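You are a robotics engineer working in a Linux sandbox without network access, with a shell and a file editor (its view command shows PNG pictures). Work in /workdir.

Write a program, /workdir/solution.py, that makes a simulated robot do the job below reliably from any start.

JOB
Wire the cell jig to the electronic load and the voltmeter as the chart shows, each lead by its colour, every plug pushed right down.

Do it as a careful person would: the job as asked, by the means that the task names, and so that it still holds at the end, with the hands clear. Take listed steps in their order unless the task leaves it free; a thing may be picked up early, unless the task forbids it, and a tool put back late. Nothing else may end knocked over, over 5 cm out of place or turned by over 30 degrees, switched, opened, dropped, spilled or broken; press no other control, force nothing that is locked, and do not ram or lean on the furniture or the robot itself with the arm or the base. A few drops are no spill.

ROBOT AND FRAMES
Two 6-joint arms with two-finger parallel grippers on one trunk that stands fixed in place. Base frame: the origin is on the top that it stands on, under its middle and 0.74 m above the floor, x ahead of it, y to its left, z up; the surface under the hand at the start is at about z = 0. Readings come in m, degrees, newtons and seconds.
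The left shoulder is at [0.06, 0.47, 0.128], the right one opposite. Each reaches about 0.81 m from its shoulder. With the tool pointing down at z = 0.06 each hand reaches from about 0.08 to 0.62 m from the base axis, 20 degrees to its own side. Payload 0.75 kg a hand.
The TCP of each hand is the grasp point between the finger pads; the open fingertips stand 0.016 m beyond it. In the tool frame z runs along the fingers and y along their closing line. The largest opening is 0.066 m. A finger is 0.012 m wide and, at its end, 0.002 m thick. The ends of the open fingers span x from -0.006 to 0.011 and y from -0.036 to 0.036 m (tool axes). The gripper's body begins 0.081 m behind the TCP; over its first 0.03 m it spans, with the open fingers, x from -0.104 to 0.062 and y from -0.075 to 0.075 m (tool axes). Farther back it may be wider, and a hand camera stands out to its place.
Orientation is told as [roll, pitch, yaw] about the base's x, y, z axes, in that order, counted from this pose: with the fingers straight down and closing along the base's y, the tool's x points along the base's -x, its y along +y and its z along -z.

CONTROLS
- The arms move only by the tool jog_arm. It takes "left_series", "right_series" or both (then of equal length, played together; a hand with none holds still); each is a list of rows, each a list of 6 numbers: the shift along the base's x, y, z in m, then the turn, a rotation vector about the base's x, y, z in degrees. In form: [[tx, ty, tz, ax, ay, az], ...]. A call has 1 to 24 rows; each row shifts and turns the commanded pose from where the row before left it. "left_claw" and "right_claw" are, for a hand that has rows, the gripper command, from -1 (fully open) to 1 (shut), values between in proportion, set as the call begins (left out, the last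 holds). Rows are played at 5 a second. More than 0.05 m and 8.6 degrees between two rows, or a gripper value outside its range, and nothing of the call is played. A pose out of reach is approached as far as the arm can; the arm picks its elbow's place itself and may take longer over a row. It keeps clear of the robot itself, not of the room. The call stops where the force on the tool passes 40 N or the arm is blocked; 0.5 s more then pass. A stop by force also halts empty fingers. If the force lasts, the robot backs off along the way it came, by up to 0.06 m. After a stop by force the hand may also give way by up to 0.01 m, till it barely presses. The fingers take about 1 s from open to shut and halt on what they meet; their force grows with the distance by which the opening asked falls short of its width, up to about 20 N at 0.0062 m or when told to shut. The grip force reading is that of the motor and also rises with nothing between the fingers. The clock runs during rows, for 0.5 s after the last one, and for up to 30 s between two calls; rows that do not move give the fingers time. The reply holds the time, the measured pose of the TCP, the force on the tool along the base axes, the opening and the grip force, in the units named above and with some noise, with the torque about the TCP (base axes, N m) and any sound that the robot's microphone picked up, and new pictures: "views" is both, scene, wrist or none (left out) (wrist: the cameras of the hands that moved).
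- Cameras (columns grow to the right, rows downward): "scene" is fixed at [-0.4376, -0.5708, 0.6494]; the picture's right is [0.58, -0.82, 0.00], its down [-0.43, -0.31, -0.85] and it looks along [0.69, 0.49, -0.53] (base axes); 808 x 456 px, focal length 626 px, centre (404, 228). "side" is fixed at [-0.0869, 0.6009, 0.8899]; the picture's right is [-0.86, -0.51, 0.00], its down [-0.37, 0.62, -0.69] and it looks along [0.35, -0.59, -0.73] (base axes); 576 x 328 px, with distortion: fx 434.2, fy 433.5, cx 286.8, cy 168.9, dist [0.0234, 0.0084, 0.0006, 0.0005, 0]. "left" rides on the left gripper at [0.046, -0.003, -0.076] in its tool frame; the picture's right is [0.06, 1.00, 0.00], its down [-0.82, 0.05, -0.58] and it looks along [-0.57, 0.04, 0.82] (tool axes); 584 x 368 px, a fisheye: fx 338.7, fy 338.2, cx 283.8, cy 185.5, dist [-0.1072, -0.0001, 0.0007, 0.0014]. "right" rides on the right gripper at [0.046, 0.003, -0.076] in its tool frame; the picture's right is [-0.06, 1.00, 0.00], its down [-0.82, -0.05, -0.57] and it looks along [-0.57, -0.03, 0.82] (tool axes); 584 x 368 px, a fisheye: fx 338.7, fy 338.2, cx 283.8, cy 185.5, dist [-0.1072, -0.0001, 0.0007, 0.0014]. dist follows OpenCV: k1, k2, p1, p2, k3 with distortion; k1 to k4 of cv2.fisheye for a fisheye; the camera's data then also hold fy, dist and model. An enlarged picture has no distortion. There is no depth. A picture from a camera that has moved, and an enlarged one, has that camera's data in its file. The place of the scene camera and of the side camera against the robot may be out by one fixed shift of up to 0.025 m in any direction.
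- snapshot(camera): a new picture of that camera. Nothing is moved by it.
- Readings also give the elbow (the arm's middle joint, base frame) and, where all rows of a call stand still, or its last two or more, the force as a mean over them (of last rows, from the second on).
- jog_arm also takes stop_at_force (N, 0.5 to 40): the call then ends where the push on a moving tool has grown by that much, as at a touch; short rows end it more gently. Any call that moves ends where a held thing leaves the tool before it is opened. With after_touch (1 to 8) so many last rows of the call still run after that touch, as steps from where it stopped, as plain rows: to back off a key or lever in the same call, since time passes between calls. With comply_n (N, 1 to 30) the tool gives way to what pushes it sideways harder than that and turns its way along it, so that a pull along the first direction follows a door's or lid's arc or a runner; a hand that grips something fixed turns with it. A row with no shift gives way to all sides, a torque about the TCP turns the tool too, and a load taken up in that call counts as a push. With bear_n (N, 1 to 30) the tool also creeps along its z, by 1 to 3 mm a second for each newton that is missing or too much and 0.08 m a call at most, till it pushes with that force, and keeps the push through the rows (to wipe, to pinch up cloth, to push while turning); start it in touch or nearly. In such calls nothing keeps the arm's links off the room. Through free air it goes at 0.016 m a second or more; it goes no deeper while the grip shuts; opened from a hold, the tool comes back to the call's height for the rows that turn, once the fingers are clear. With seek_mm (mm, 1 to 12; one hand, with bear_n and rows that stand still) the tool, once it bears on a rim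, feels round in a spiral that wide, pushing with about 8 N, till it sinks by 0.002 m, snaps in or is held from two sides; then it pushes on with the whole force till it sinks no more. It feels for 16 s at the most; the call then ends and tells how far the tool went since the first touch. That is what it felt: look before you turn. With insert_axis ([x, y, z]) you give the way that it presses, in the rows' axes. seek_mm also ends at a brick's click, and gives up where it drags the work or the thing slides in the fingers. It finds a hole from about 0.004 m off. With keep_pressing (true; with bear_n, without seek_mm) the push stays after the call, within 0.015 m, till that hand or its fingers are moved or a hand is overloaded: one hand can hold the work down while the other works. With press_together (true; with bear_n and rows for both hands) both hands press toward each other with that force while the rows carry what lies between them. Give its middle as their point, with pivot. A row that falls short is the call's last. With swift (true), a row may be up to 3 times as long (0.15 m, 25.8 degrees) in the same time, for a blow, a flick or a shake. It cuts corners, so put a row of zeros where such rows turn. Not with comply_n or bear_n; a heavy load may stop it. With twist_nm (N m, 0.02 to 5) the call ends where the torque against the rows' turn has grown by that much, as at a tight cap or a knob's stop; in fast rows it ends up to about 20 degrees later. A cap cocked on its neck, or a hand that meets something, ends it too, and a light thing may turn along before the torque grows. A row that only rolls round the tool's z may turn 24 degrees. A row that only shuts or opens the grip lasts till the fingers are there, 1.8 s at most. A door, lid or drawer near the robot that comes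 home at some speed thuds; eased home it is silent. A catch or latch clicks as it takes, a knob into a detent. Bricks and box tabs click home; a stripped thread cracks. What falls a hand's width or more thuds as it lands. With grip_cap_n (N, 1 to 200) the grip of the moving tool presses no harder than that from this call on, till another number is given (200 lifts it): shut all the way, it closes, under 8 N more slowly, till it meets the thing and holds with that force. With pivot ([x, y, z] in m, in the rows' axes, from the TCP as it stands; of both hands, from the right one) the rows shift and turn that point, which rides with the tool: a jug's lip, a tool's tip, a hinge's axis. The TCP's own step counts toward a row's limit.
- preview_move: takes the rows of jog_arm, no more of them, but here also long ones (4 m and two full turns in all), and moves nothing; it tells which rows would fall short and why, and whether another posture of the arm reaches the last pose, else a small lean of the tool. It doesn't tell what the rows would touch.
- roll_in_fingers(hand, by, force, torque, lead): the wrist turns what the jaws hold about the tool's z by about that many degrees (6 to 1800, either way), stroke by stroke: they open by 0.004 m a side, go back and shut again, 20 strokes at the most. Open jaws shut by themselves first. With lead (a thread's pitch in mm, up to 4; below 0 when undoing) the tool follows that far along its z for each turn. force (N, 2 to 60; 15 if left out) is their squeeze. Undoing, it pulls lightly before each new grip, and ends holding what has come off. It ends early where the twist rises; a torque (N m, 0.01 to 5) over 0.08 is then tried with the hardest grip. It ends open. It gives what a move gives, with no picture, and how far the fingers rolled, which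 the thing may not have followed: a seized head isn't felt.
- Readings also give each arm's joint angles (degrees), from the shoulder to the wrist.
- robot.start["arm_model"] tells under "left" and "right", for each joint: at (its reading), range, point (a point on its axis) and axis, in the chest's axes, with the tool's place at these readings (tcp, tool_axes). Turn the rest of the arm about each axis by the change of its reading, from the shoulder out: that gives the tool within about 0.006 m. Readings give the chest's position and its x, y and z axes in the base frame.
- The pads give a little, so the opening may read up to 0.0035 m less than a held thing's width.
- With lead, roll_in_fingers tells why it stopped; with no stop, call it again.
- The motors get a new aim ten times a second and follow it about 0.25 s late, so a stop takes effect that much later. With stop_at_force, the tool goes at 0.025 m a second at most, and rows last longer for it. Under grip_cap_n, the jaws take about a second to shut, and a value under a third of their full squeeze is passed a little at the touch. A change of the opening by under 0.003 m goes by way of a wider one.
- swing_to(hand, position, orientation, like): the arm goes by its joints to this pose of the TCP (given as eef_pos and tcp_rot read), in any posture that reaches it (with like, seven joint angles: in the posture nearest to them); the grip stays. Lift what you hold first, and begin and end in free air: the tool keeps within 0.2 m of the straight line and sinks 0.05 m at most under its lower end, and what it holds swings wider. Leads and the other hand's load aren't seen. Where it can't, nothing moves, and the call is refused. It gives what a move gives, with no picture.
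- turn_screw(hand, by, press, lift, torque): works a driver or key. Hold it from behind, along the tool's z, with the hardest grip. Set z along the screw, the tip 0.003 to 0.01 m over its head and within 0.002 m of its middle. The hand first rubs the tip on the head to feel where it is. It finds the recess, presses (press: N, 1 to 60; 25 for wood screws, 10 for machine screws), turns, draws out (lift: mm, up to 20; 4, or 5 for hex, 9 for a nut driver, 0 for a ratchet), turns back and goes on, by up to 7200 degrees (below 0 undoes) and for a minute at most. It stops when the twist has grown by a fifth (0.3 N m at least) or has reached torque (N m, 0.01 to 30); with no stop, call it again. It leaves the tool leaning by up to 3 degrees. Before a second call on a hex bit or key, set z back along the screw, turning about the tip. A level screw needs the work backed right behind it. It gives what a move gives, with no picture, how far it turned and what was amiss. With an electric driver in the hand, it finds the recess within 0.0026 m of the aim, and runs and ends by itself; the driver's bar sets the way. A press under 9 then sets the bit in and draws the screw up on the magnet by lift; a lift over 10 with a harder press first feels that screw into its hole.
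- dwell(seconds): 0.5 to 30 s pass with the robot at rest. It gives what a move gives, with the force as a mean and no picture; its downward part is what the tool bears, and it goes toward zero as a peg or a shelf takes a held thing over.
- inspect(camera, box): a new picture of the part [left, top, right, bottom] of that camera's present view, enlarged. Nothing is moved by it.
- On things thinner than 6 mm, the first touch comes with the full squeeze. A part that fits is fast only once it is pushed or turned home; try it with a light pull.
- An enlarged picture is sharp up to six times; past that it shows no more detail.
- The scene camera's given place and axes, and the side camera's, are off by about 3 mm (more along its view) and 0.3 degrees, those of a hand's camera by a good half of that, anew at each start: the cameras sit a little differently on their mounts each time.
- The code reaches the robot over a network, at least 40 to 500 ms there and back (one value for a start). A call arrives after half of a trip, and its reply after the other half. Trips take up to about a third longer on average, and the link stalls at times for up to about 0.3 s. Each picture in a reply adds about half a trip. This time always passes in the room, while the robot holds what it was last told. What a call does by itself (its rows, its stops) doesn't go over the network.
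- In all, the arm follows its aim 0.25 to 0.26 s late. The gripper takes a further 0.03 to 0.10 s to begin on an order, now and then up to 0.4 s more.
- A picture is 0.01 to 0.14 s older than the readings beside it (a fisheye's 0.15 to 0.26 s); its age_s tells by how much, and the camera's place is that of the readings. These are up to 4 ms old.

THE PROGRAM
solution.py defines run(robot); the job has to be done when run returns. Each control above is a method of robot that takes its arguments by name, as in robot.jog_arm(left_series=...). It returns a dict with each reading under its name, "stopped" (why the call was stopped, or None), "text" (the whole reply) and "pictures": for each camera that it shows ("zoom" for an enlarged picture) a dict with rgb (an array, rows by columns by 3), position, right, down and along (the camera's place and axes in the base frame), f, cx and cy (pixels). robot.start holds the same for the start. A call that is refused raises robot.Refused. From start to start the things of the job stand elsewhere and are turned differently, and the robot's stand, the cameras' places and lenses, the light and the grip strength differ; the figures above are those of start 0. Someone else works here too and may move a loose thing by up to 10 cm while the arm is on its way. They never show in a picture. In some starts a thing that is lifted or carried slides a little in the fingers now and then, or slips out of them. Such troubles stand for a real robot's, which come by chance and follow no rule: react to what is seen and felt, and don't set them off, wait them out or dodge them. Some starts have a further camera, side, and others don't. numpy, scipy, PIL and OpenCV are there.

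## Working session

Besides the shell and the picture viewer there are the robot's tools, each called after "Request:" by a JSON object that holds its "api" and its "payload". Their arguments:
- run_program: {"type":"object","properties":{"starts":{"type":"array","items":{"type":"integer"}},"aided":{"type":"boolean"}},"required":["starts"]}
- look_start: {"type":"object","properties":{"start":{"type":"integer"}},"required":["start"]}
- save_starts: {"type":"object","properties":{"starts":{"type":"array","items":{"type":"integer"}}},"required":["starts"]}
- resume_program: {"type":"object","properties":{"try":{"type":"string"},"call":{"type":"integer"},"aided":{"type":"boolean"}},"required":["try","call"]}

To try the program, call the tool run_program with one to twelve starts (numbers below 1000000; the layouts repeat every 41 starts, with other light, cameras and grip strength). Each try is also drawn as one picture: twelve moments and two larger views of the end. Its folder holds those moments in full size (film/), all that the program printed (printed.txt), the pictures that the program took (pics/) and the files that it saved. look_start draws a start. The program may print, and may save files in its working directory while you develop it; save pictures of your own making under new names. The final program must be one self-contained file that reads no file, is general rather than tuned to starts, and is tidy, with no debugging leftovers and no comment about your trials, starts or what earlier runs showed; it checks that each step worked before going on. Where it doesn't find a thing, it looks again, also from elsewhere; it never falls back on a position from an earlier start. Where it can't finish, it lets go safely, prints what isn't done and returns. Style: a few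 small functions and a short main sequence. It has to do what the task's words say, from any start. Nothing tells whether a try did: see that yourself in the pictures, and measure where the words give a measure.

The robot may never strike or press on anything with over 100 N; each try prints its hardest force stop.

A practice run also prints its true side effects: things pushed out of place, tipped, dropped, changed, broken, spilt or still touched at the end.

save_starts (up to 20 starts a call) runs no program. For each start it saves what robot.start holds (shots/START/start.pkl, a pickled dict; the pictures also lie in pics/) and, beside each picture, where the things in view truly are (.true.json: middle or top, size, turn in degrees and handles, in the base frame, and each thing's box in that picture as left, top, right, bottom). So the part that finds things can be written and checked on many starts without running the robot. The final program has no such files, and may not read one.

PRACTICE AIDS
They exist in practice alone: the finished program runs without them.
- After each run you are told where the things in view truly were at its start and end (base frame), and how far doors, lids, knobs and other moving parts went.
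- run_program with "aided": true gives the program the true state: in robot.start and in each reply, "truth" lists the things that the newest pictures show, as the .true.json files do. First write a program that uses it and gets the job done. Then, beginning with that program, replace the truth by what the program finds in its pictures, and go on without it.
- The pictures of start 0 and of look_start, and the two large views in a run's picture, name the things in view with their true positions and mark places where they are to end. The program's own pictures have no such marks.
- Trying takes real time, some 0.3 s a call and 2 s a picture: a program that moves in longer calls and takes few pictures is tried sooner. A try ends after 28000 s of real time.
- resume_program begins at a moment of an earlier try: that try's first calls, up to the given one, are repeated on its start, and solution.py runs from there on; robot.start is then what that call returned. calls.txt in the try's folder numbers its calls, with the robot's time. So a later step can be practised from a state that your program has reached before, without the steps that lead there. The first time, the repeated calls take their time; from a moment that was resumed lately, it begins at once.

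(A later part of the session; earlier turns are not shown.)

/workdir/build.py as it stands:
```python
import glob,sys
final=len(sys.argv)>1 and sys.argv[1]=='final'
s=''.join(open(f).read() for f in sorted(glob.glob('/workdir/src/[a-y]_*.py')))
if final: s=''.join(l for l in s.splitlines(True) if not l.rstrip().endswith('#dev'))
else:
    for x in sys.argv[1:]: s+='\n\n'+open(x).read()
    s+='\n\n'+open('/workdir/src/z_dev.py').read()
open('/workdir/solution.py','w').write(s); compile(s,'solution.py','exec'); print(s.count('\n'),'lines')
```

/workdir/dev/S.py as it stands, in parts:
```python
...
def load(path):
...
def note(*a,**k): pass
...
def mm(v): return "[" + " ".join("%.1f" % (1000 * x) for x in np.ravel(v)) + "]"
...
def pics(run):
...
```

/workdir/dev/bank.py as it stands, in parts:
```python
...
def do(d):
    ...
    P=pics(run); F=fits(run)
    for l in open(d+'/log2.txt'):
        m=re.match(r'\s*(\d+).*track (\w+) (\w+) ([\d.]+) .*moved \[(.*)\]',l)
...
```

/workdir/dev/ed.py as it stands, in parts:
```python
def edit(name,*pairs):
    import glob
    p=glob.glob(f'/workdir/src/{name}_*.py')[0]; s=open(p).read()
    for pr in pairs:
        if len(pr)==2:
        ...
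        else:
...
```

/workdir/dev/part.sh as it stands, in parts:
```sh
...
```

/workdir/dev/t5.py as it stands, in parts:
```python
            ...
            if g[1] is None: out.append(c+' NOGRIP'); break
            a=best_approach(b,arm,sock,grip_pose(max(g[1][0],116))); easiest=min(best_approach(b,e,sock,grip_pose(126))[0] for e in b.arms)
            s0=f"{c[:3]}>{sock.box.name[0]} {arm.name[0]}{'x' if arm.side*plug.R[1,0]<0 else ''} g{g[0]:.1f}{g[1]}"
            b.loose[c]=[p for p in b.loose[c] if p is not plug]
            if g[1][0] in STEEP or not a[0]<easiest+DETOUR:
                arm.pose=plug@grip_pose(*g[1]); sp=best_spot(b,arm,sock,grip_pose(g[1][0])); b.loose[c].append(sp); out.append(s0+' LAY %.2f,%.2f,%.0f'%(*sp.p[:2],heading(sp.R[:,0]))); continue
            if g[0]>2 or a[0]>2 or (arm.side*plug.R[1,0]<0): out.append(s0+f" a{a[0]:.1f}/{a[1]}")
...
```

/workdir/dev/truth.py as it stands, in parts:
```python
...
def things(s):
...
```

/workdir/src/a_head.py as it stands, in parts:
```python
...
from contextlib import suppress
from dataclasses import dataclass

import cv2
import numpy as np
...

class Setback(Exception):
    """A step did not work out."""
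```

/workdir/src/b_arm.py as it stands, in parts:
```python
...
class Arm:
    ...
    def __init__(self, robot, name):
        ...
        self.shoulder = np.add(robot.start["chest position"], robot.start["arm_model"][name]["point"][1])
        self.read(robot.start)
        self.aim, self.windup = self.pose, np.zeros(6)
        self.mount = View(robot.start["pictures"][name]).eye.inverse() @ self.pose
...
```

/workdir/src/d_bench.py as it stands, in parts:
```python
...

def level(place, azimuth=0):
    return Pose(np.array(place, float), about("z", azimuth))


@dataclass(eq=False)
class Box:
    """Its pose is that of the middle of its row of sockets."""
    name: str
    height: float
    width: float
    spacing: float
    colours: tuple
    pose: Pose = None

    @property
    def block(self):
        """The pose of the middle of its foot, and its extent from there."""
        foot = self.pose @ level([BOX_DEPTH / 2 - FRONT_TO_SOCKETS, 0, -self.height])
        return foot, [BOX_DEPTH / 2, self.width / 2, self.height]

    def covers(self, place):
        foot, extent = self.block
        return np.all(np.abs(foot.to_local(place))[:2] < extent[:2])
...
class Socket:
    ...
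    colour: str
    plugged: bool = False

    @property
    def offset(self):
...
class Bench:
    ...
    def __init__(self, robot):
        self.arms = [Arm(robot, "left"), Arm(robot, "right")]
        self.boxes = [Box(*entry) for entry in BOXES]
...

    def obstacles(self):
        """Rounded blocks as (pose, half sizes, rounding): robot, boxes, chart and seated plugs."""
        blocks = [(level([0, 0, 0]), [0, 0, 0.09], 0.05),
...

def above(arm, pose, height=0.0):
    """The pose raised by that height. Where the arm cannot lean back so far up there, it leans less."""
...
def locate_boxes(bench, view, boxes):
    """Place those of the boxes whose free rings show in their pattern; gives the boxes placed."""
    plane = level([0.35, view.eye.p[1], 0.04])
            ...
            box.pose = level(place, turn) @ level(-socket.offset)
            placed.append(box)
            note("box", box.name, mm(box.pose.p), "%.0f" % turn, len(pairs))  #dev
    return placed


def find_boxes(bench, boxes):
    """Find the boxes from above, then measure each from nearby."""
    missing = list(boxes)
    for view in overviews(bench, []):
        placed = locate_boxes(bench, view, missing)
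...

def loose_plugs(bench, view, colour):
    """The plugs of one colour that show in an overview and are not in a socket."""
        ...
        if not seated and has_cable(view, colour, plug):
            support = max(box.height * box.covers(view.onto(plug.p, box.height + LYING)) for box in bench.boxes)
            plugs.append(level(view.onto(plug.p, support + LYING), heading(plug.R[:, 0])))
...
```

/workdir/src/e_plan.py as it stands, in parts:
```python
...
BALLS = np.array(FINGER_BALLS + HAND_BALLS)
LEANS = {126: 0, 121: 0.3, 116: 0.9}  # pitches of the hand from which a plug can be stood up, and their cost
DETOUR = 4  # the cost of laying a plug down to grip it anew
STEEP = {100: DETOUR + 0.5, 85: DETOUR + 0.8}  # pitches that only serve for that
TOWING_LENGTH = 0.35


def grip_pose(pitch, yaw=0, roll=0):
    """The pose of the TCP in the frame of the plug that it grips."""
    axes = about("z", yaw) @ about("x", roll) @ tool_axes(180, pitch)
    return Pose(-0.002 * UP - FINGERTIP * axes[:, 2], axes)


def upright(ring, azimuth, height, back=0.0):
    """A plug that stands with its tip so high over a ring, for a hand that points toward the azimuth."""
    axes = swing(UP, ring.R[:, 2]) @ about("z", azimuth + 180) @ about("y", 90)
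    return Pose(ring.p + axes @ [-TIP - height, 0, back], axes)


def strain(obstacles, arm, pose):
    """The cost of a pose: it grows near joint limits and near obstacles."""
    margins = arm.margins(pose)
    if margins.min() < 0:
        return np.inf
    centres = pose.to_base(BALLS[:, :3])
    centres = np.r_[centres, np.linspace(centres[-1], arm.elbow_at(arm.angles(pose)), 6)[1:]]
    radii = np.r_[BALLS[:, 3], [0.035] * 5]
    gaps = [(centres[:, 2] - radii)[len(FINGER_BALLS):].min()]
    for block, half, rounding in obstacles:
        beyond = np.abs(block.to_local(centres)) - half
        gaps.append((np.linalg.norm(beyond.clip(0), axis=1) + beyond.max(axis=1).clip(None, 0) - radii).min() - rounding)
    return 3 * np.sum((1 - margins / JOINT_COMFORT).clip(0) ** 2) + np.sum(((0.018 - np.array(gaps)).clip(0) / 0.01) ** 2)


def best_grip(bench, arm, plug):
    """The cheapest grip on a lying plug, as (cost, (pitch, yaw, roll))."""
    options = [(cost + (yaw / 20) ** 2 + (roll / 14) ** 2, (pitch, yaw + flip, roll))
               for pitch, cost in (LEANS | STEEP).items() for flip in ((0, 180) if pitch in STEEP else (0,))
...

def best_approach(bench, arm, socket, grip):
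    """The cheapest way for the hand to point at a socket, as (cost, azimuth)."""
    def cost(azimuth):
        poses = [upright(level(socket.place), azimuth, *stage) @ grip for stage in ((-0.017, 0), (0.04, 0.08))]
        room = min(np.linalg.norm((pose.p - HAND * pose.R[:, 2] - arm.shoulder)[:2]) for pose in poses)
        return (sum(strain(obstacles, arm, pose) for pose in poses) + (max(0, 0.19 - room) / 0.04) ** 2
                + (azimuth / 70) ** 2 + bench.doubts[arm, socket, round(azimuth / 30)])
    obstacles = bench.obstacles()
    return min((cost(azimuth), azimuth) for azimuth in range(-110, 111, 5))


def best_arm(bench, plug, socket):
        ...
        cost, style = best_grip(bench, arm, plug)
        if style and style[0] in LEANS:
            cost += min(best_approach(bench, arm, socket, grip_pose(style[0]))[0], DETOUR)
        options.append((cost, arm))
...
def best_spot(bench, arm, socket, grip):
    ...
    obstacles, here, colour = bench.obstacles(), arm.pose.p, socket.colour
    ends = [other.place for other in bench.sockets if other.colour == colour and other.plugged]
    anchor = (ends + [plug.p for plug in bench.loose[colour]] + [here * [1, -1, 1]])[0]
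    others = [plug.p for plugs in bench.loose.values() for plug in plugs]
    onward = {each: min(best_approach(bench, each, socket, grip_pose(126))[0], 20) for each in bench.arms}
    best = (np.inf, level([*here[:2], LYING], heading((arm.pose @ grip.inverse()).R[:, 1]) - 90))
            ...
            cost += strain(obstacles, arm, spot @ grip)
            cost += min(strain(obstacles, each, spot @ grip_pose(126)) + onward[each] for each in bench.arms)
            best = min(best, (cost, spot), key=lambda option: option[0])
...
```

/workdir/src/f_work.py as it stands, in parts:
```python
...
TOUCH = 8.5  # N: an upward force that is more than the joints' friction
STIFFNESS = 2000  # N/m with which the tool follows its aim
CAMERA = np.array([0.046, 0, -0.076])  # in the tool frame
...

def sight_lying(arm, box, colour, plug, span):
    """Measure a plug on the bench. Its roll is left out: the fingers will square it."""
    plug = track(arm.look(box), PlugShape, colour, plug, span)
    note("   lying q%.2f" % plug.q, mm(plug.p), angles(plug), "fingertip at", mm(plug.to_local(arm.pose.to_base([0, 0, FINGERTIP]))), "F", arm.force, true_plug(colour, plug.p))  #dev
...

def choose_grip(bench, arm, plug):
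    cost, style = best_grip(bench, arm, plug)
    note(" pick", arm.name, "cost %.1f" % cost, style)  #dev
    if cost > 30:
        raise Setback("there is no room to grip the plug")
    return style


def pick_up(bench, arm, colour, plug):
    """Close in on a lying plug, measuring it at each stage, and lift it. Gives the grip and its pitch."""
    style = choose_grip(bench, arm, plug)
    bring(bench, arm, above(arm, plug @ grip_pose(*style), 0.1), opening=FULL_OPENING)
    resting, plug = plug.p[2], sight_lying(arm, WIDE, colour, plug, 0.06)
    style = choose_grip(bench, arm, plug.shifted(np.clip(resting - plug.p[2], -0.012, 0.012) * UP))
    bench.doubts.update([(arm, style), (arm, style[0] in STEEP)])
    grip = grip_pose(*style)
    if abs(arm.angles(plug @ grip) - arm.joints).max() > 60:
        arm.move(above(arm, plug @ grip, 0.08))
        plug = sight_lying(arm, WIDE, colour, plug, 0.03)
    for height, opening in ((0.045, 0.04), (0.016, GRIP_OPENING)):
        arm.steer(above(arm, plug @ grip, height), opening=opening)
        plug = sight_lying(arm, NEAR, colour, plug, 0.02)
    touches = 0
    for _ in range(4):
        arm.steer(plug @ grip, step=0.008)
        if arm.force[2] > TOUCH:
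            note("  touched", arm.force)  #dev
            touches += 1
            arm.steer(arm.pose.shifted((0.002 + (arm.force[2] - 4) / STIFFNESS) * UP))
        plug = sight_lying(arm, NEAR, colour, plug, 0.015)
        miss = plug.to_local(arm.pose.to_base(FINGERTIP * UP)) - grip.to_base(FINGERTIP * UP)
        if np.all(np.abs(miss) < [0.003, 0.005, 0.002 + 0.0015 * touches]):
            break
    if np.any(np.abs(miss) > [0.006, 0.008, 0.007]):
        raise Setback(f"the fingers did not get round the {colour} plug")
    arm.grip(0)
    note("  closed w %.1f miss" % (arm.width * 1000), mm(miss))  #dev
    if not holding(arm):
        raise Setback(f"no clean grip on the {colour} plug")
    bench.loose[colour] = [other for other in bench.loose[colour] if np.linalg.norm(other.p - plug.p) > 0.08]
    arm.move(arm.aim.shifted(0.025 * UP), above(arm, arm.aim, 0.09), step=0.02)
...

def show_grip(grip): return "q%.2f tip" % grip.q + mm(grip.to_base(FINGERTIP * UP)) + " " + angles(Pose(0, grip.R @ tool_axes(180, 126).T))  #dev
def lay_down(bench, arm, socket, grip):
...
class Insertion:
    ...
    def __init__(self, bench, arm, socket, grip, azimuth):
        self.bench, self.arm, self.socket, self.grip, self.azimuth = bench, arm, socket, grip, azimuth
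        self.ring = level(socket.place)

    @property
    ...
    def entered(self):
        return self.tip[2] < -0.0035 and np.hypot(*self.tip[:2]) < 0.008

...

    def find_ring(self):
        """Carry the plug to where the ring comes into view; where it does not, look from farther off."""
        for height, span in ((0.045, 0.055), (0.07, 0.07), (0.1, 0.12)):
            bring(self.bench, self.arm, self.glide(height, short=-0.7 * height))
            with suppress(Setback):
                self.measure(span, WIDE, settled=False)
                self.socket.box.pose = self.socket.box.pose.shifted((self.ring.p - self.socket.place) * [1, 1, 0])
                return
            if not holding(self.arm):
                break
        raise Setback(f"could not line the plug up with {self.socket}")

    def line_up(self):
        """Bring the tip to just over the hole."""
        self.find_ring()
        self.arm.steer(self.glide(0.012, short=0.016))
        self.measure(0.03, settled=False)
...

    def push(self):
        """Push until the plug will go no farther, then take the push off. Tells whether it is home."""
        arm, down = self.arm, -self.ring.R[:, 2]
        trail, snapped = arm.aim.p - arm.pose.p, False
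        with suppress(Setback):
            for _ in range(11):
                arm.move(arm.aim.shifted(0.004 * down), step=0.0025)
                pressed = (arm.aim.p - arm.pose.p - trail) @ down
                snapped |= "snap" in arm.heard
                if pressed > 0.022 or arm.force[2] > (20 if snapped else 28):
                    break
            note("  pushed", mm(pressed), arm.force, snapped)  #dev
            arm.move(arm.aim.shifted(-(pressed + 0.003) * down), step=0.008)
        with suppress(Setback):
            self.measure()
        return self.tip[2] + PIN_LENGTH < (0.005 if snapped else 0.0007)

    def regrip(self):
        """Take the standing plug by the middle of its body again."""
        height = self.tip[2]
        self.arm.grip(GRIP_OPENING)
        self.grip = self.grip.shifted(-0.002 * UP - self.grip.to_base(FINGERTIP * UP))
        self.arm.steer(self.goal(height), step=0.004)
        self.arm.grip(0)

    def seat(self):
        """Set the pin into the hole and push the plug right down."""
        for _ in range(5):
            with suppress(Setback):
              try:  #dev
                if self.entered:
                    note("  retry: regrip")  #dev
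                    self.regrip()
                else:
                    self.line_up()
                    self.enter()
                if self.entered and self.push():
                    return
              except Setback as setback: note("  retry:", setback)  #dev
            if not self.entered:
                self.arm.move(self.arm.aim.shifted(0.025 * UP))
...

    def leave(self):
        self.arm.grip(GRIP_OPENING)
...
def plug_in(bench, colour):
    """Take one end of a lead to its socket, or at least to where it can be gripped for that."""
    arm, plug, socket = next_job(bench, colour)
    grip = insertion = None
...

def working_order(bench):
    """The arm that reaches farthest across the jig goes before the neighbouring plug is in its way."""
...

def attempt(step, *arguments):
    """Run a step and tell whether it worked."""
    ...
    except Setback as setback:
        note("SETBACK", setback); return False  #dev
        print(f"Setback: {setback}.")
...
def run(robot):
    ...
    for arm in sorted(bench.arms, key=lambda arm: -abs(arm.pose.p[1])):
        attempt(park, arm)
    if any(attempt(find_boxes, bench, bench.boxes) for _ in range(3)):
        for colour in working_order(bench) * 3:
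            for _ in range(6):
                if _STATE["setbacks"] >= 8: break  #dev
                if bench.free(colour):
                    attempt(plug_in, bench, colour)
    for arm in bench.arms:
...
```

Request:
{"api": "resume_program", "payload": {"try": "016_start41", "call": 422, "aided": true}}

```text
start 41: the program ran to its end; ended at 581 s after 4 calls; force stops 0; side effects: none; picture: runs/019_start41/film.png
truly, at the start (base frame, m): red test lead middle [0.198, -0.003, 0.004]; red banana plug middle [0.243, 0.216, 0.007], turned -69.0 degrees; red banana plug middle [0.14, -0.218, 0.007], turned 117.0 degrees; black test lead middle [0.235, -0.12, 0.003]; black banana plug middle [0.235, 0.103, 0.007], turned -178.0 degrees; black banana plug middle [0.235, -0.343, 0.007], turned -119.0 degrees; yellow test lead middle [0.126, -0.009, 0.003]; yellow banana plug middle [0.166, 0.211, 0.007], turned -108.0 degrees; yellow banana plug middle [0.085, -0.229, 0.007], turned -109.0 degrees; blue test lead middle [0.178, -0.166, 0.003]; blue banana plug middle [0.194, 0.043, 0.007], turned 154.0 degrees; blue banana plug middle [0.166, -0.379, 0.007], turned 152.0 degrees; red clock module middle [0.345, 0.413, 0.016], turned 90.0 degrees; monitor board leaflet middle [0.516, 0.605, 0.133], turned -90.0 degrees; blue relay middle [0.283, 0.413, 0.024], turned -90.0 degrees; cell sensing card middle [0.345, 0.333, 0.026], turned 90.0 degrees
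truly, at the end (base frame, m): red test lead middle [0.295, -0.029, 0.072]; red banana plug middle [0.289, 0.093, 0.058], turned -177.0 degrees; red banana plug middle [0.298, -0.063, 0.048], turned -25.0 degrees; black test lead middle [0.34, -0.074, 0.143]; black banana plug middle [0.292, 0.043, 0.058], turned -177.0 degrees; black banana plug middle [0.301, -0.195, 0.046], turned -11.0 degrees; yellow test lead middle [0.28, -0.241, 0.076]; yellow banana plug middle [0.299, -0.107, 0.047], turned 173.0 degrees; yellow banana plug middle [0.3, -0.365, 0.052], turned -113.0 degrees; blue test lead middle [0.288, -0.196, 0.06]; blue banana plug middle [0.3, -0.151, 0.046], turned 167.0 degrees; blue banana plug middle [0.3, -0.315, 0.052], turned -26.0 degrees; cell sensing card middle [0.283, 0.333, 0.026], turned -90.0 degrees; green terminal plug middle [0.225, 0.333, 0.019], turned -90.0 degrees; yellow blade fuse middle [0.225, 0.413, 0.018], turned -90.0 degrees; silver knob middle [0.16, 0.373, 0.014], turned 90.0 degrees
{'name': 'red banana plug', 'centre': [0.289, 0.093, 0.058], 'yaw': -177.0, 'tilt': 0}
{'name': 'red banana plug', 'centre': [0.298, -0.063, 0.048], 'yaw': -25.0, 'tilt': 1}
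{'name': 'black banana plug', 'centre': [0.292, 0.043, 0.058], 'yaw': -177.0, 'tilt': 0}
{'name': 'black banana plug', 'centre': [0.301, -0.195, 0.046], 'yaw': -11.0, 'tilt': 0}
{'name': 'yellow banana plug', 'centre': [0.299, -0.107, 0.047], 'yaw': 173.0, 'tilt': 0}
{'name': 'yellow banana plug', 'centre': [0.3, -0.365, 0.052], 'yaw': -113.0, 'tilt': 0}
{'name': 'blue banana plug', 'centre': [0.3, -0.151, 0.046], 'yaw': 167.0, 'tilt': 0}
{'name': 'blue banana plug', 'centre': [0.3, -0.315, 0.052], 'yaw': -26.0, 'tilt': 0}
{'name': 'red banana plug', 'centre': [0.289, 0.093, 0.058], 'yaw': -177.0, 'tilt': 0}
{'name': 'red banana plug', 'centre': [0.298, -0.063, 0.048], 'yaw': -25.0, 'tilt': 1}
{'name': 'black banana plug', 'centre': [0.292, 0.043, 0.058], 'yaw': -177.0, 'tilt': 0}
{'name': 'black banana plug', 'centre': [0.301, -0.195, 0.046], 'yaw': -11.0, 'tilt': 0}
{'name': 'yellow banana plug', 'centre': [0.299, -0.107, 0.047], 'yaw': 173.0, 'tilt': 0}
{'name': 'yellow banana plug', 'centre': [0.3, -0.365, 0.052], 'yaw': -113.0, 'tilt': 0}
{'name': 'blue banana plug', 'centre': [0.3, -0.151, 0.046], 'yaw': 167.0, 'tilt': 0}
{'name': 'blue banana plug', 'centre': [0.3, -0.315, 0.052], 'yaw': -26.0, 'tilt': 0}
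```

```bash
cd /workdir && ls runs/019_start41/pics | tail; grep -E "ins q" runs/016_start41/log.txt | awk '$1==242 || $1==161 || $1==68' | cut -c1-220
```

```text
471_zoom.json
471_zoom.png
473_scene.json
473_scene.png
474_left.json
474_left.png
  68   88.2    ins q0.52 tip [0.2 -0.0 -17.2] tilt [ 0.3 -0.7] held q0.34 tip[2.0 0.8 1.2] ypr[-1 3.8 -0.0] F [2.4 5.  1.9] TRUE [0.3, -0.191, 0.046] tilt 1
 161  213.0    ins q0.61 tip [1.3 0.1 -17.4] tilt [ 0.7 -0.1] held q0.29 tip[1.5 0.2 -3.4] ypr[-0 4.0 -0.0] F [ 0.8 -4.6  3.4] TRUE [0.3, -0.147, 0.046] tilt 1
 242  319.8    ins q0.63 tip [1.6 0.0 -17.2] tilt [0.7 0.5] held q0.24 tip[0.3 0.2 -3.4] ypr[-0 -0.5 0.0] F [0.1 0.4 2.2] TRUE [0.301, -0.103, 0.046] tilt 1
```

View /workdir/runs/019_start41/pics/471_zoom.png

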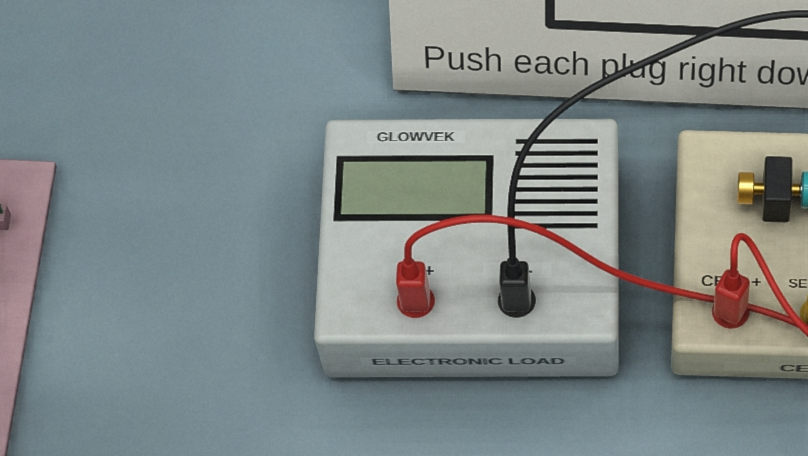

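```bash
cd /workdir && for a in "016_start38 251 270" "016_start43 252 270" "016_start23 106 117"; do echo == $a; sh dev/part.sh $a 2 170 | grep -v track | sed 's/ q \[.*\] !!/ !!/; s/ q \[[-0-9 ]*\]$//; s/ w 13.0//'; done
```

```text
== 016_start38 251 270
251 ins q0.87 tip [-1.1 -0.0 -3.3] tilt [-0.1 -0.5] held q0.39 tip[-0.1 2.1 -2.9] ypr[0 -0.8 0.0] F [0.2 -1.7 4.1] TRUE [0.349, -0.102, 0.059] tilt 3
252 mv l 4 [350.2 -92.1 64.4] trail [-3.2 4.0 5.5] F [-4.8 10.9 6. ] w 12.7
253 ins q0.88 tip [-0.8 -0.1 -7.6] tilt [-0. 0.3] held q0.37 tip[-0.1 2.1 -2.9] ypr[0 -0.8 0.0] F [-4.8 10.9 6. ] TRUE [0.349, -0.103, 0.055] tilt 3
254 mv l 3 [350.5 -92.3 61.9] trail [-3.0 3.7 7.0] F [-4.6 4.8 8.3] w 12.7
255 mv l 3 [350.9 -92.8 61.6] trail [-2.7 3.0 10.7] F [-4.7 5.6 10. ] w 12.7
256 mv l 3 [351.6 -93.1 60.2] trail [-2.0 2.6 13.3] F [-3.9 6.2 11.6] w 12.7
257 mv l 3 [352.2 -93.4 59.4] trail [-1.5 2.1 16.5] F [-4.7 3.4 11. ]
258 mv l 3 [352.8 -93.5 59.1] trail [-1.0 1.9 20.2] F [-5.3 6. 14.4]
259 mv l 3 [353.6 -93.9 58.5] trail [-0.2 1.3 23.6] F [-5.9 8.9 16. ]
260 mv l 3 [354.0 -94.0 58.1] trail [0.1 1.1 27.2] F [-6.4 8.2 19. ]
261 mv l 3 [354.7 -94.6 57.8] trail [0.7 0.4 30.9] F [-8.8 11. 21.8]
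261 pushed [24.9] [-8.8 11. 21.8] False
262 mv l 5 [354.1 -93.4 57.3] trail [0.6 2.6 2.5] F [1.8 1. 1.3] w 12.7
263 ins q0.65 tip [3.7 0.1 -13.8] tilt [0.4 0.3] held q0.32 tip[1.0 2.1 -2.9] ypr[0 -0.8 0.0] F [1.8 1. 1.3] TRUE [0.352, -0.104, 0.049] tilt 4
263 retry: regrip
264 mv l 1 [352.1 -92.3 55.4] trail [-1.4 3.7 0.6] F [-0.7 3.4 1.7] w 27.8
265 mv l 3 [349.5 -87.8 49.1] trail [-1.4 3.7 -5.9] F [2.2 -13.3 0.1] w 27.8
266 mv l 1 [346.0 -89.7 49.2] trail [-4.9 1.8 -5.8] F [2.5 -9.4 -0.3] w 12.7
267 mv l 3 [346.0 -89.6 49.2] trail [-4.9 1.7 -1.8] F [3.3 -14.6 0.7] w 12.7
268 mv l 3 [345.9 -89.5 49.1] trail [-5.1 1.7 2.1] F [0.5 -11. 1.2] w 12.7
269 mv l 3 [345.9 -89.5 49.1] trail [-5.2 1.5 6.1] F [0.6 -6.4 4.3] w 12.7
270 mv l 3 [345.9 -89.4 49.0] trail [-5.3 1.5 10.0] F [-2.8 -2.6 9.2] w 12.7
== 016_start43 252 270
252 mv l 6 [349.3 -87.7 64.1] trail [-1.0 1.5 -8.7] F [0.1 -0.3 -0.2] w 12.9
253 ins q0.87 tip [-1.1 -0.0 -4.6] tilt [-0.1 0. ] held q0.34 tip[-0.3 -0.7 -3.7] ypr[0 -0.6 -0.0] F [0.1 -0.3 -0.2] TRUE [0.349, -0.103, 0.058] tilt 3
254 mv l 3 [349.4 -87.7 63.9] trail [-0.8 1.5 -4.9] F [1. -2.8 3.2] w 12.9
255 mv l 3 [349.5 -87.6 63.8] trail [-0.6 1.6 -1.0] F [-1.3 -0.9 4.5] w 12.9
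256 mv l 3 [349.4 -87.5 62.5] trail [-0.6 1.7 1.7] F [-1.6 -1.3 7.1] w 12.9
257 mv l 3 [349.7 -87.3 58.5] trail [-0.2 1.9 1.7] F [-1. -0.7 6.5] w 12.9
258 mv l 3 [349.8 -87.4 58.3] trail [-0.0 1.8 5.5] F [-3.6 9.1 9.6] w 12.9
259 mv l 3 [350.2 -87.7 57.4] trail [0.5 1.5 8.6] F [-3.7 3.8 11.9] w 12.9
260 mv l 3 [351.0 -87.9 56.0] trail [1.3 1.3 11.2] F [-4.3 4.2 12.7] w 12.9
261 mv l 3 [351.4 -88.2 55.1] trail [1.8 1.0 14.3] F [-3.9 5.3 13.7] w 12.9
261 pushed [23.3] [-3.9 5.3 13.7] False
262 mv l 5 [351.7 -87.5 54.8] trail [1.5 1.7 -12.3] F [4.1 -5.3 -3.8] w 12.9
263 ins q0.69 tip [1.0 0.1 -13.9] tilt [0. -0.6] held q0.28 tip[-0.1 -0.7 -3.7] ypr[-0 -0.6 -0.0] F [4.1 -5.3 -3.8] TRUE [0.35, -0.103, 0.049] tilt 1
263 retry: regrip
264 mv l 1 [350.2 -85.9 52.5] trail [0.0 3.3 -14.6] F [-0.6 1.2 -2.1] w 27.7
265 mv l 6 [348.2 -87.0 47.8] trail [0.5 2.8 -2.6] F [-3. 7.9 2.1] w 27.7
266 mv l 1 [347.9 -86.9 47.4] trail [0.2 2.9 -3.0] F [-2.5 9.8 2.3] w 12.9
267 mv l 3 [347.9 -86.9 47.4] trail [0.3 2.9 1.0] F [-2.4 8.2 6.1] w 12.9
268 mv l 3 [347.8 -87.0 47.3] trail [0.2 2.8 4.9] F [-4. 9.6 9.5] w 12.9
269 mv l 3 [347.8 -86.9 45.7] trail [0.3 2.9 7.3] F [-4.9 10.8 11.2] w 12.9
270 mv l 3 [348.0 -87.1 44.2] trail [0.6 2.7 9.8] F [-5.9 11.8 13.9] w 12.9 !! None snap []
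== 016_start23 106 117
106 mv r 9 [380.8 55.4 80.1] trail [-1.9 -0.1 -16.7] F [2.6 10.5 -4.3] w 12.8
107 ins q0.91 tip [-1.3 0.0 -4.4] tilt [0.2 -0.2] held q0.40 tip[-0.9 1.9 -3.6] ypr[1 2.6 0.0] F [2.6 10.5 -4.3] TRUE [0.389, 0.061, 0.07] tilt 3
108 mv r 3 [380.8 55.5 80.1] trail [-1.8 -0.4 -12.7] F [2.3 11.2 -0.8] w 12.8
109 mv r 3 [380.8 55.5 79.7] trail [-1.7 -0.8 -9.1] F [0.2 1.9 2.4] w 12.8
110 mv r 3 [380.7 55.5 79.6] trail [-1.7 -1.2 -5.3] F [-0.5 4.6 3.3] w 12.8
111 mv r 3 [380.9 55.8 79.5] trail [-1.3 -1.3 -1.4] F [-3. -4.2 5.1] w 12.8
112 mv r 3 [381.0 56.3 79.1] trail [-1.1 -1.2 2.2] F [-3.6 -4. 8.7] w 12.8
113 mv r 3 [381.0 56.2 74.1] trail [-1.0 -1.7 1.2] F [-3.8 -5.3 8. ] w 12.8
114 mv r 3 [381.1 56.4 73.9] trail [-0.8 -1.9 4.9] F [-3.8 -3.6 10.8] w 12.8
115 mv r 3 [381.4 56.5 73.2] trail [-0.4 -2.2 8.2] F [-5.1 -5.8 12.4] w 12.8
115 pushed [24.8] [-5.1 -5.8 12.4] False
116 mv r 5 [381.8 55.9 73.3] trail [-0.8 -0.1 -19.3] F [3.7 6.2 -6. ] w 12.8
117 ins q0.89 tip [0.1 0.0 -11.2] tilt [0.5 -0.8] held q0.42 tip[-0.8 1.9 -3.6] ypr[-1 2.6 0.0] F [3.7 6.2 -6. ] TRUE [0.39, 0.061, 0.063] tilt 2
117 retry: regrip
```

```bash
cd /workdir/dev && cat > t13.py <<'EOF'
import re,glob,sys,numpy as np
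from truth import things
for d in sorted(glob.glob(f'/workdir/runs/{sys.argv[1]}_start*')):
    s=int(d.split('start')[1]); T=things(s%41); out=[]; seen=set(); col=None
    for l in open(d+'/log.txt'):
        m=re.search(r' plugs (\w+)',l)
        if m: col=m.group(1)
        m=re.search(r'lying.*TRUE \[(.*?)\]',l)
        if m and col not in seen:
            seen.add(col); p=np.array(eval(m.group(1)))
            D=[np.linalg.norm(p-t['centre']) for t in T if t['name']==col+' banana plug']
            if D: out.append('%s %.0f'%(col,1000*min(D)))
    print(s,out)
EOF
python t13.py 016; python t13.py 015; python t13.py 014
```

```text
11 ['black 0', 'blue 0', 'yellow 0', 'red 100']
15 ['black 0', 'blue 0', 'red 0', 'yellow 0']
23 ['black 0', 'blue 0', 'yellow 0', 'red 0']
26 ['black 0', 'blue 0', 'yellow 0', 'red 0']
27 ['black 0', 'blue 0', 'yellow 0', 'red 0']
31 ['black 0', 'blue 0', 'yellow 0', 'red 0']
38 ['black 0', 'blue 0', 'yellow 1', 'red 60']
39 ['black 0', 'blue 0', 'yellow 0', 'red 1']
41 ['black 1', 'blue 0', 'yellow 1', 'red 39']
43 ['black 0', 'blue 0', 'yellow 0', 'red 7']
55 ['black 0', 'blue 0', 'red 0', 'yellow 0']
9 ['black 0', 'blue 0', 'red 4', 'yellow 0']
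0 ['black 0', 'blue 0', 'red 11', 'yellow 0']
14 ['black 0']
2 ['black 0', 'blue 0', 'red 1', 'yellow 0']
3 ['black 0', 'blue 0', 'red 0', 'yellow 0']
4 ['black 0', 'blue 0', 'red 0', 'yellow 0']
7 ['black 0', 'blue 0', 'red 0', 'yellow 62']
1 ['black 0', 'blue 1', 'red 0', 'yellow 0']
6 ['black 0', 'blue 5', 'red 0', 'yellow 0']
7 ['black 0']
8 ['black 0', 'blue 0', 'red 0', 'yellow 1']
```

```bash
cd /workdir/dev && cat > t14.py <<'EOF'
from S import *
import re,sys
rows=[]
for d in sorted(glob.glob(f'/workdir/runs/{sys.argv[1]}_start*')):
    run=d.split('/')[-1]; P=pics(run); L=open(d+'/log2.txt').read().split('\n')
    for i,l in enumerate(L):
        m=re.search(r'insert the (\w+) socket of the (\w+) cost (\S+) az (-?\d+)',l)
        if not m: continue
        for k in L[i+1:i+12]:
            t=re.search(r'(\d+) +\S+ +track ring \w+ (\S+) \[(.*?)\].*moved \[(.*?)\]',k)
            if t:
                j=json.load(open(P[int(t.group(1))].replace('.png','.json'))); j['rgb']=np.zeros((584,584,3)); v=View(j)
                p=np.array(t.group(3).split(),float)/1000; mv=np.array(t.group(4).split(),float)@about('z',int(m.group(4)))
                rows.append((float(t.group(2)),*v.pixel(p),*mv,int(m.group(4)))); break
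R=np.array(rows); print(len(R)); np.set_printoptions(precision=2)
print(np.percentile(R,[0,3,10,50,90,97,100],axis=0))
EOF
python t14.py 016
```

```text
96
[[  0.1  195.06  14.62 -22.09 -38.01 -17.5  -30.  ]
 [  0.74 231.76  45.23 -16.97 -24.7  -15.03 -25.  ]
 [  0.88 247.16  51.79  -8.9  -14.71 -11.45 -20.  ]
 [  0.99 289.44  86.81  -1.41  -0.34  -2.5   -5.  ]
 [  1.   325.44 118.57   9.48  15.24   7.     5.  ]
 [  1.   349.49 128.75  17.79  23.82  11.92  56.5 ]
 [  1.   396.66 157.08  20.3   37.95  12.9   80.  ]]
```

```bash
cd /workdir && cp -r src dev/src_016 && cat > /tmp/e.py <<'EOF'
import sys; sys.path.insert(0,'/workdir/dev')
from ed import edit
edit('a',("from dataclasses import dataclass\n","from dataclasses import dataclass\nfrom typing import NamedTuple\n"),
("class Setback(Exception):",'''def level(place, azimuth=0):
    return Pose(np.array(place, float), about("z", azimuth))


class Block(NamedTuple):
    """A box with these half sizes, widened all round its z axis by `rounding`."""
    pose: Pose
    half: list
    rounding: float = 0

    def distance(self, points):
        beyond = np.abs(self.pose.to_local(points)) - self.half
        across = signed_length(beyond[..., 0], beyond[..., 1]) - self.rounding
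        return signed_length(across, beyond[..., 2])


def signed_length(a, b):
    """The distance from a corner whose two faces are a and b away; below 0 inside it."""
    return np.hypot(np.maximum(a, 0), np.maximum(b, 0)) + np.minimum(np.maximum(a, b), 0)


class Setback(Exception):'''))
edit('b',('''        self.read(robot.start)
''','''        self.foot = Block(level(self.shoulder * [1, 1, 0]), [0, 0, 0.083], 0.12)
        self.read(robot.start)
'''))
edit('d',('''def level(place, azimuth=0):
    return Pose(np.array(place, float), about("z", azimuth))


''',''),
('''        """The pose of the middle of its foot''','''@dataclass(eq=False)
class Socket''','''        foot = self.pose @ level([BOX_DEPTH / 2 - FRONT_TO_SOCKETS, 0, -self.height])
        return Block(foot, [BOX_DEPTH / 2, self.width / 2, self.height])


'''),
('''    plugged: bool = False
''','''    plugged: bool = False
    home: bool = False
'''),
('''        self.arms = [Arm(''','''        self.robot = robot
        self.arms = [Arm('''),
('''        """Rounded blocks as''','''def above(''','''        """The robot's trunk and shoulders, the boxes, the chart and the plugs that stand in sockets."""
        blocks = [Block(level([0, 0, 0]), [0, 0, 0.13], 0.05), Block(Pose(0.125 * UP, about("y", -18)), [0, 0, 0.5], 0.03)]
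        for arm in self.arms:
            blocks += [arm.foot, Block(arm.foot.pose, [0, 0, 0.18], 0.07)]
        blocks += [box.block for box in self.boxes]
        blocks += [Block(self.boxes[1].pose @ level([0.24, 0, 0]), [0.1, 1, 0.24])]
        return blocks + [Block(level(socket.place), [0, 0, 0.056], 0.009) for socket in self.sockets if socket.plugged]


'''),
('''            placed.append(box)
            note("box", box.name, mm(box.pose.p), "%.0f" % turn, len(pairs))  #dev
''','''            placed.append(box)
            note("box", box.name, mm(box.pose.p), "%.0f" % turn, len(pairs))  #dev
        elif box.pose and (shifts := [place - socket.place for socket, place in seen
                                      if np.linalg.norm(place - socket.place) < 0.13]):
            box.pose = box.pose.shifted(min(shifts, key=np.linalg.norm))
            placed.append(box)
            note("box", box.name, mm(box.pose.p), "by one ring")  #dev
'''),
('''    """Place those of the boxes whose free rings show in their pattern; gives the boxes placed."""''',
 '''    """Place the boxes by the pattern of their free rings, or a known box by one ring; gives those placed."""'''),
("overviews(bench, []):","overviews(bench, [box.pose.p - [0.1, 0, 0] for box in boxes if box.pose]):"),
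("box.height * box.covers(view.onto(plug.p, box.height + LYING))","box.height * (box.block.distance(view.onto(plug.p, box.height)) < 0.001)"),
('''def loose_plugs(''','''def drift(bench, view, place):
    """How far off the boxes appear in this picture, going by a free ring near the place."""
    for socket in sorted(bench.sockets, key=lambda socket: np.linalg.norm(socket.place - place)):
        if not socket.plugged and np.linalg.norm(socket.place - place) < 0.12:
            with suppress(Setback):
                return track(view, RingShape, socket.colour, level(socket.place), 0.05, least=0.7).p - socket.place
    return np.zeros(3)


def loose_plugs('''))
edit('e',
('''LEANS = {126''','''def upright(''','''DETOUR = 4  # the cost of laying a plug down to grip it anew
TOWING_LENGTH = 0.35


class Style(NamedTuple):
    """A way to grip a lying plug: the angles of the hand, and whether it takes the cable instead of the body."""
    pitch: int = 126
    yaw: int = 0
    roll: int = 0
    by_cable: bool = False

    @property
    def makeshift(self):
        """Such a grip cannot stand the plug up, only bring it to a better place."""
        return self.pitch < 110

    @property
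    def cost(self):
        lean = {126: 0, 121: 0.3, 116: 0.9, 100: DETOUR + 0.5, 85: DETOUR + 0.8}[self.pitch]
        return lean + (((self.yaw + 90) % 180 - 90) / 20) ** 2 + (self.roll / 14) ** 2 + 3 * self.by_cable

    def pose(self, height=0.0):
        """The pose of the TCP in the frame of the plug, with so far left to go down."""
        slant = about("z", self.yaw) @ about("x", self.roll)
        axes = slant @ tool_axes(180, self.pitch)
        fingertips = [-0.045, 0, -0.005] if self.by_cable else [0, 0, -0.002]
        return Pose(fingertips + height * slant[:, 2] - FINGERTIP * axes[:, 2], axes)


STYLES = sorted((style for style in itertools.starmap(Style, itertools.product(
    (126, 121, 116, 100, 85), [*range(-24, 25, 8), *range(156, 205, 8)], range(-21, 22, 7), (False, True)))
    if style.makeshift or style.yaw < 90 and not style.by_cable), key=lambda style: style.cost)


'''),
('''    gaps = [(centres[:, 2] - radii)''','''def best_approach(''','''    if np.any(arm.foot.distance(centres) < radii):
        return np.inf
    gaps = [(centres[:, 2] - radii)[len(FINGER_BALLS):].min()] + [min(block.distance(centres) - radii) for block in obstacles]
    return 3 * np.sum((1 - margins / JOINT_COMFORT).clip(0) ** 2) + np.sum(((0.018 - np.array(gaps)).clip(0) / 0.01) ** 2)


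def best_grip(bench, arm, plug):
    """The cheapest grip on a lying plug, as (cost, style)."""
    obstacles, best = bench.obstacles(), (np.inf, None)
    for style in STYLES:
        cost = style.cost + bench.doubts[arm, style] + 1.5 * bench.doubts[arm, style.makeshift, style.by_cable]
        if cost < best[0]:
            pose, over = plug @ style.pose(), plug @ style.pose(0.045)
            if arm.margins(over).min() > 0 and abs(arm.angles(over) - arm.angles(pose)).max() < 60:
                best = min(best, (cost + strain(obstacles, arm, pose), style), key=lambda option: option[0])
    return best


'''),
('''        room = min(''','''    return min((cost(azimuth)''','''        room = min(np.linalg.norm((pose.p - HAND * pose.R[:, 2] - arm.shoulder)[:2]) for pose in poses)
        stretch = sum(np.linalg.norm(poses[1].p - place) for place in bench.anchors(socket.colour))
        return (sum(strain(obstacles, arm, pose) for pose in poses) + (max(0, 0.19 - room) / 0.04) ** 2
                + (max(0, stretch - 0.32) / 0.03) ** 2 + (azimuth / 70) ** 2 + bench.doubts[arm, socket, round(azimuth / 30)])
    obstacles = bench.obstacles()
'''),
('''        if style and style[0] in LEANS:
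            cost += min(best_approach(bench, arm, socket, grip_pose(style[0]))[0], DETOUR)''','''        if style and not style.makeshift:
            cost += min(best_approach(bench, arm, socket, Style(style.pitch).pose())[0], DETOUR)'''),
('''    ends = [other.place for other in bench.sockets if other.colour == colour and other.plugged]
    anchor = (ends +''','''    anchor = (bench.anchors(colour) +'''),
("socket, grip_pose(126))[0], 20)","socket, Style().pose())[0], 20)"),
("spot @ grip_pose(126))","spot @ Style().pose())"))
edit('d',('''    def obstacles(self):''','''    def anchors(self, colour):
        return [socket.place for socket in self.sockets if socket.colour == colour and socket.plugged]

    def obstacles(self):'''))
edit('f',
('''def sight_lying(arm, box, colour, plug, span):''','''def sight_lying(arm, view, colour, plug, span):'''),
("track(arm.look(box), PlugShape","track(view, PlugShape"),
('''def choose_grip(''','''def show_grip''','''def choose_grip(bench, arm, plug):
    cost, style = best_grip(bench, arm, plug)
    note(" pick", arm.name, "cost %.1f" % cost, style and tuple(style), mm(plug.p))  #dev
    if cost > 40:
        raise Setback("there is no room to grip the plug")
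    return style


def hover(bench, arm, colour, plug):
    """Bring the hand over a lying plug; gives the plug as seen from there, and the way to grip it."""
    bring(bench, arm, above(arm, plug @ choose_grip(bench, arm, plug).pose(0.04), 0.065), opening=FULL_OPENING)
    view = arm.look(WIDE)
    seen = sight_lying(arm, view, colour, plug, 0.06)
    place = np.r_[(seen.p - drift(bench, view, seen.p))[:2], np.clip(plug.p[2], seen.p[2] - 0.012, seen.p[2] + 0.012)]
    style = choose_grip(bench, arm, Pose(place, seen.R))
    if abs(arm.angles(seen @ style.pose()) - arm.joints).max() > 60:
        arm.move(above(arm, seen @ style.pose(0.04), 0.05))
        seen = sight_lying(arm, arm.look(WIDE), colour, seen, 0.03)
    return seen, style


def close_in(arm, colour, plug, style):
    """Lower the fingers round a lying plug, measuring it at each stage. Gives by how much they miss their place."""
    arm.steer(above(arm, plug @ style.pose(0.055)), opening=0.04)
    plug = sight_lying(arm, arm.look(NEAR), colour, plug, 0.02)
    arm.grip(GRIP_OPENING)
    touches = 0
    for height, step in ((0.018, 0.012), (0, 0.008), (0, 0.008), (0, 0.008), (0, 0.008)):
        arm.steer(plug @ style.pose(height), step)
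        if arm.force[2] > TOUCH:
            note("  touched", arm.force)  #dev
            touches += 1
            arm.steer(arm.pose.shifted((0.002 + (arm.force[2] - 4) / STIFFNESS) * UP))
        plug = sight_lying(arm, arm.look(NEAR), colour, plug, 0.02)
        miss = plug.to_local(arm.pose.to_base(FINGERTIP * UP)) - style.pose().to_base(FINGERTIP * UP)
        if np.all(np.abs(miss) < [0.003, 0.005, 0.002 + 0.0015 * touches]) or touches and miss[2] > height + 0.012:
            break
    if np.any(np.abs(miss) > [0.006, 0.008, 0.007]):
        raise Setback(f"the fingers did not get round the {colour} plug")
    return miss


def pick_up(bench, arm, colour, plug, style):
    """Grip a lying plug and lift it; gives the pose of the TCP in the plug's frame."""
    miss = close_in(arm, colour, plug, style)
    arm.grip(0)
    note("  closed w %.1f miss" % (arm.width * 1000), mm(miss))  #dev
    if not (arm.width > 0.001 if style.by_cable else holding(arm)):
        raise Setback(f"no clean grip on the {colour} plug")
    bench.loose[colour] = [other for other in bench.loose[colour] if np.linalg.norm(other.p - plug.p) > 0.08]
    clear = arm.aim.shifted(plug.R @ (style.pose(0.04).p - style.pose().p))
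    arm.move(clear, above(arm, clear, 0.05), step=0.02)
    grip = Style(style.pitch, by_cable=style.by_cable).pose().shifted(miss * [1, 0, 1])
    return grip if style.by_cable else sight_held(arm, arm.look(HELD), colour, grip)


'''),
('''"q%.2f tip" % grip.q''','''"q%.2f tip" % getattr(grip, "q", 0)'''),
('''        self.ring = level(socket.place)
''','''        self.ring, self.snapped = level(socket.place), False
'''),
('''    def find_ring(self):''','''        self.arm.steer(self.glide(0.012''','''    def find_ring(self):
        """Carry the plug to where the ring comes into view; where it does not, tip the camera farther down."""
        for nod in (0, 20, 35):
            if holding(self.arm):
                tipped = upright(self.ring, self.azimuth, 0.08, 0.06) @ Pose(np.zeros(3), about("y", -nod)) @ self.grip
                bring(self.bench, self.arm, tipped if nod else self.glide(0.045, short=-0.025))
                with suppress(Setback):
                    return self.measure(0.1 if nod else 0.06, WIDE, settled=False)
        raise Setback(f"could not line the plug up with {self.socket}")

    def line_up(self):
        """Bring the tip to just over the hole."""
'''),
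('''    def push(self):''','''    def leave(self):''','''    def push(self):
        """Push until the plug has snapped in and will go no farther, then take the push off."""
        arm, start, down = self.arm, self.arm.pose, -self.ring.R[:, 2]
        for _ in range(16):
            spare = HARDEST_PUSH - np.linalg.norm(arm.force)
            if spare < 2 or self.snapped and arm.force[2] > 20:
                break
            arm.steer(start.shifted(((arm.pose.p - start.p) @ down + min(0.004, spare / STIFFNESS)) * down), step=0.0025)
            self.snapped |= "snap" in arm.heard
        note("  pushed", arm.force, self.snapped)  #dev
        arm.move(arm.pose.shifted(-0.002 * down), step=0.008)

    def is_home(self):
        """Seen from so low, the ring may not show; the snap then has to do."""
        try:
            self.measure()
        except Setback:
            return self.snapped
        return self.tip[2] + PIN_LENGTH < (0.0025 if self.snapped else 0.0005)

    def regrip(self):
        """Let the standing plug right itself, and take it again by the upper half of its body."""
        plug = self.arm.pose @ self.grip.inverse()
        self.arm.grip(GRIP_OPENING)
        for _ in range(3):
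            self.arm.steer(plug @ self.grip.shifted([-0.003, 0, -0.002] - self.grip.to_base(FINGERTIP * UP)), step=0.004)
        self.arm.grip(0)
        self.grip = plug.inverse() @ self.arm.pose

    def seat(self):
        """Set the pin into the hole and push the plug right down."""
        for _ in range(5):
            if not self.entered:
                self.find_ring()
            with suppress(Setback):
              try:  #dev
                if self.entered:
                    note("  retry: regrip")  #dev
                    self.regrip()
                else:
                    self.line_up()
                    self.enter()
                if self.entered:
                    self.push()
                    if self.is_home():
                        return
              except Setback as setback: note("  retry:", setback)  #dev
            if not self.entered:
                self.arm.move(self.arm.aim.shifted(0.025 * UP))
        raise Setback(f"the plug did not go home in {self.socket}")

'''),
('''    arm, plug, socket = next_job(bench, colour)''','''def working_order''','''    if doubtful := [socket.box for socket in bench.free(colour) if bench.doubts.pop(socket, 0)]:
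        find_boxes(bench, doubtful)
    arm, plug, socket = next_job(bench, colour)
    grip = insertion = None
    try:
        plug, style = hover(bench, arm, colour, plug)
        bench.doubts.update([(arm, style), (arm, style.makeshift, style.by_cable)])
        grip = pick_up(bench, arm, colour, plug, style)
        note("  held", show_grip(grip))  #dev
        cost, azimuth = best_approach(bench, arm, socket, grip)
        easiest = min(best_approach(bench, each, socket, Style().pose())[0] for each in bench.arms)
        note(" insert", socket, "cost %.1f az %d easiest %.1f" % (cost, azimuth, easiest))  #dev
        bench.doubts[arm, style.makeshift, style.by_cable] -= 1
        if not style.makeshift and cost < easiest + DETOUR:
            bench.doubts.update([socket, (arm, socket, round(azimuth / 30))])
            insertion = Insertion(bench, arm, socket, grip, azimuth)
            insertion.seat()
            socket.home = True
            bench.doubts.clear()
            note("DONE", socket)  #dev
    finally:
        if insertion and insertion.entered:
            socket.plugged = True
            insertion.leave()
        else:
            with suppress(Setback):
                if grip and arm.width > 0.001:
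                    lay_down(bench, arm, socket, grip)
            arm.grip(GRIP_OPENING)
        rise(arm)


'''),
('''def attempt(step, *arguments):''','''        note("SETBACK"''','''def attempt(bench, step, *arguments):
    """Run a step and tell whether it worked."""
    try:
        step(*arguments)
        return True
    except (Setback, bench.robot.Refused) as setback:
'''),
('''        attempt(park, arm)
    if any(attempt(find_boxes,''','''        attempt(bench, park, arm)
    if any(attempt(bench, find_boxes,'''),
("attempt(plug_in,","attempt(bench, plug_in,"),
('''        attempt(park, arm)
    for socket in bench.sockets:
        if not socket.plugged:
            print(f"Not done: {socket} has no plug.")''','''        attempt(bench, park, arm)
    for socket in bench.sockets:
        if not socket.home:
            print(f"Not done: {socket} has no plug pushed right down.")'''),
('''STIFFNESS = 2000''','''HARDEST_PUSH = 33  # N
STIFFNESS = 2000'''),
('''        return self.tip[2] < -0.0035 and''','''        return self.snapped or self.tip[2] < -0.0035 and'''))
EOF
python /tmp/e.py && python build.py && cd dev && sed -i 's/grip_pose(max(g\[1\]\[0\],116))/Style(max(g[1][0],116)).pose()/; s/grip_pose(126)/Style().pose()/; s/g\[1\]\[0\] in STEEP/g[1].makeshift/; s/grip_pose(\*g\[1\])/g[1].pose()/; s/grip_pose(g\[1\]\[0\])/Style(g[1][0],by_cable=g[1][3]).pose()/; s/{g\[1\]}"/{tuple(map(int,g[1]))}"/' t5.py && time python t5.py
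```

```text
1148 lines
0 yel>v r g0.0(126,0,0,0) a2.3/-25
4 yel>j rx g0.1(126,0,0,0) a0.3/-15
5 bla>j lx g0.0(126,0,0,0) a0.2/0
6 red>j lx g0.2(126,-8,0,0) a0.2/0
9 bla>l l g6.5(126,-24,-7,0) a0.2/0
11 blu>j rx g0.2(126,8,0,0) a0.3/-15
14 bla>j r g2.2(126,16,7,0) a0.2/-5
15 bla>l l g2.1(126,-16,-14,0) a0.3/0
22 bla>j r g2.1(126,16,7,0) a0.2/0
23 bla>l rx g1.3(126,-8,0,0) a0.2/0 | blu>j rx g0.1(126,0,0,0) a0.3/-15 | yel>j rx g0.5(126,8,7,0) a0.3/-15
27 bla>l l g2.0(126,-16,-7,0) a0.2/0 | yel>v r g0.0(126,0,0,0) a2.5/-20
31 bla>l l g2.7(126,-16,-14,0) a0.2/0
32 red>j lx g0.1(126,0,0,0) a0.2/0
38 blu>j rx g0.1(126,0,0,0) a0.3/-15 | yel>v r g0.0(126,0,0,0) a2.0/-20
39 bla>j r g3.1(126,16,14,0) a0.2/0
real	1m58.835s
user	1m58.131s
sys	0m0.179s
```

```bash
cd /workdir && python - <<'EOF'
import sys; sys.path.insert(0,'/workdir/dev')
from ed import edit
edit('e',('''    for style in STYLES:
        cost =''','''    for style in itertools.takewhile(lambda style: style.cost < best[0], STYLES):
        cost ='''))
EOF
python build.py
```

```text
1148 lines
```

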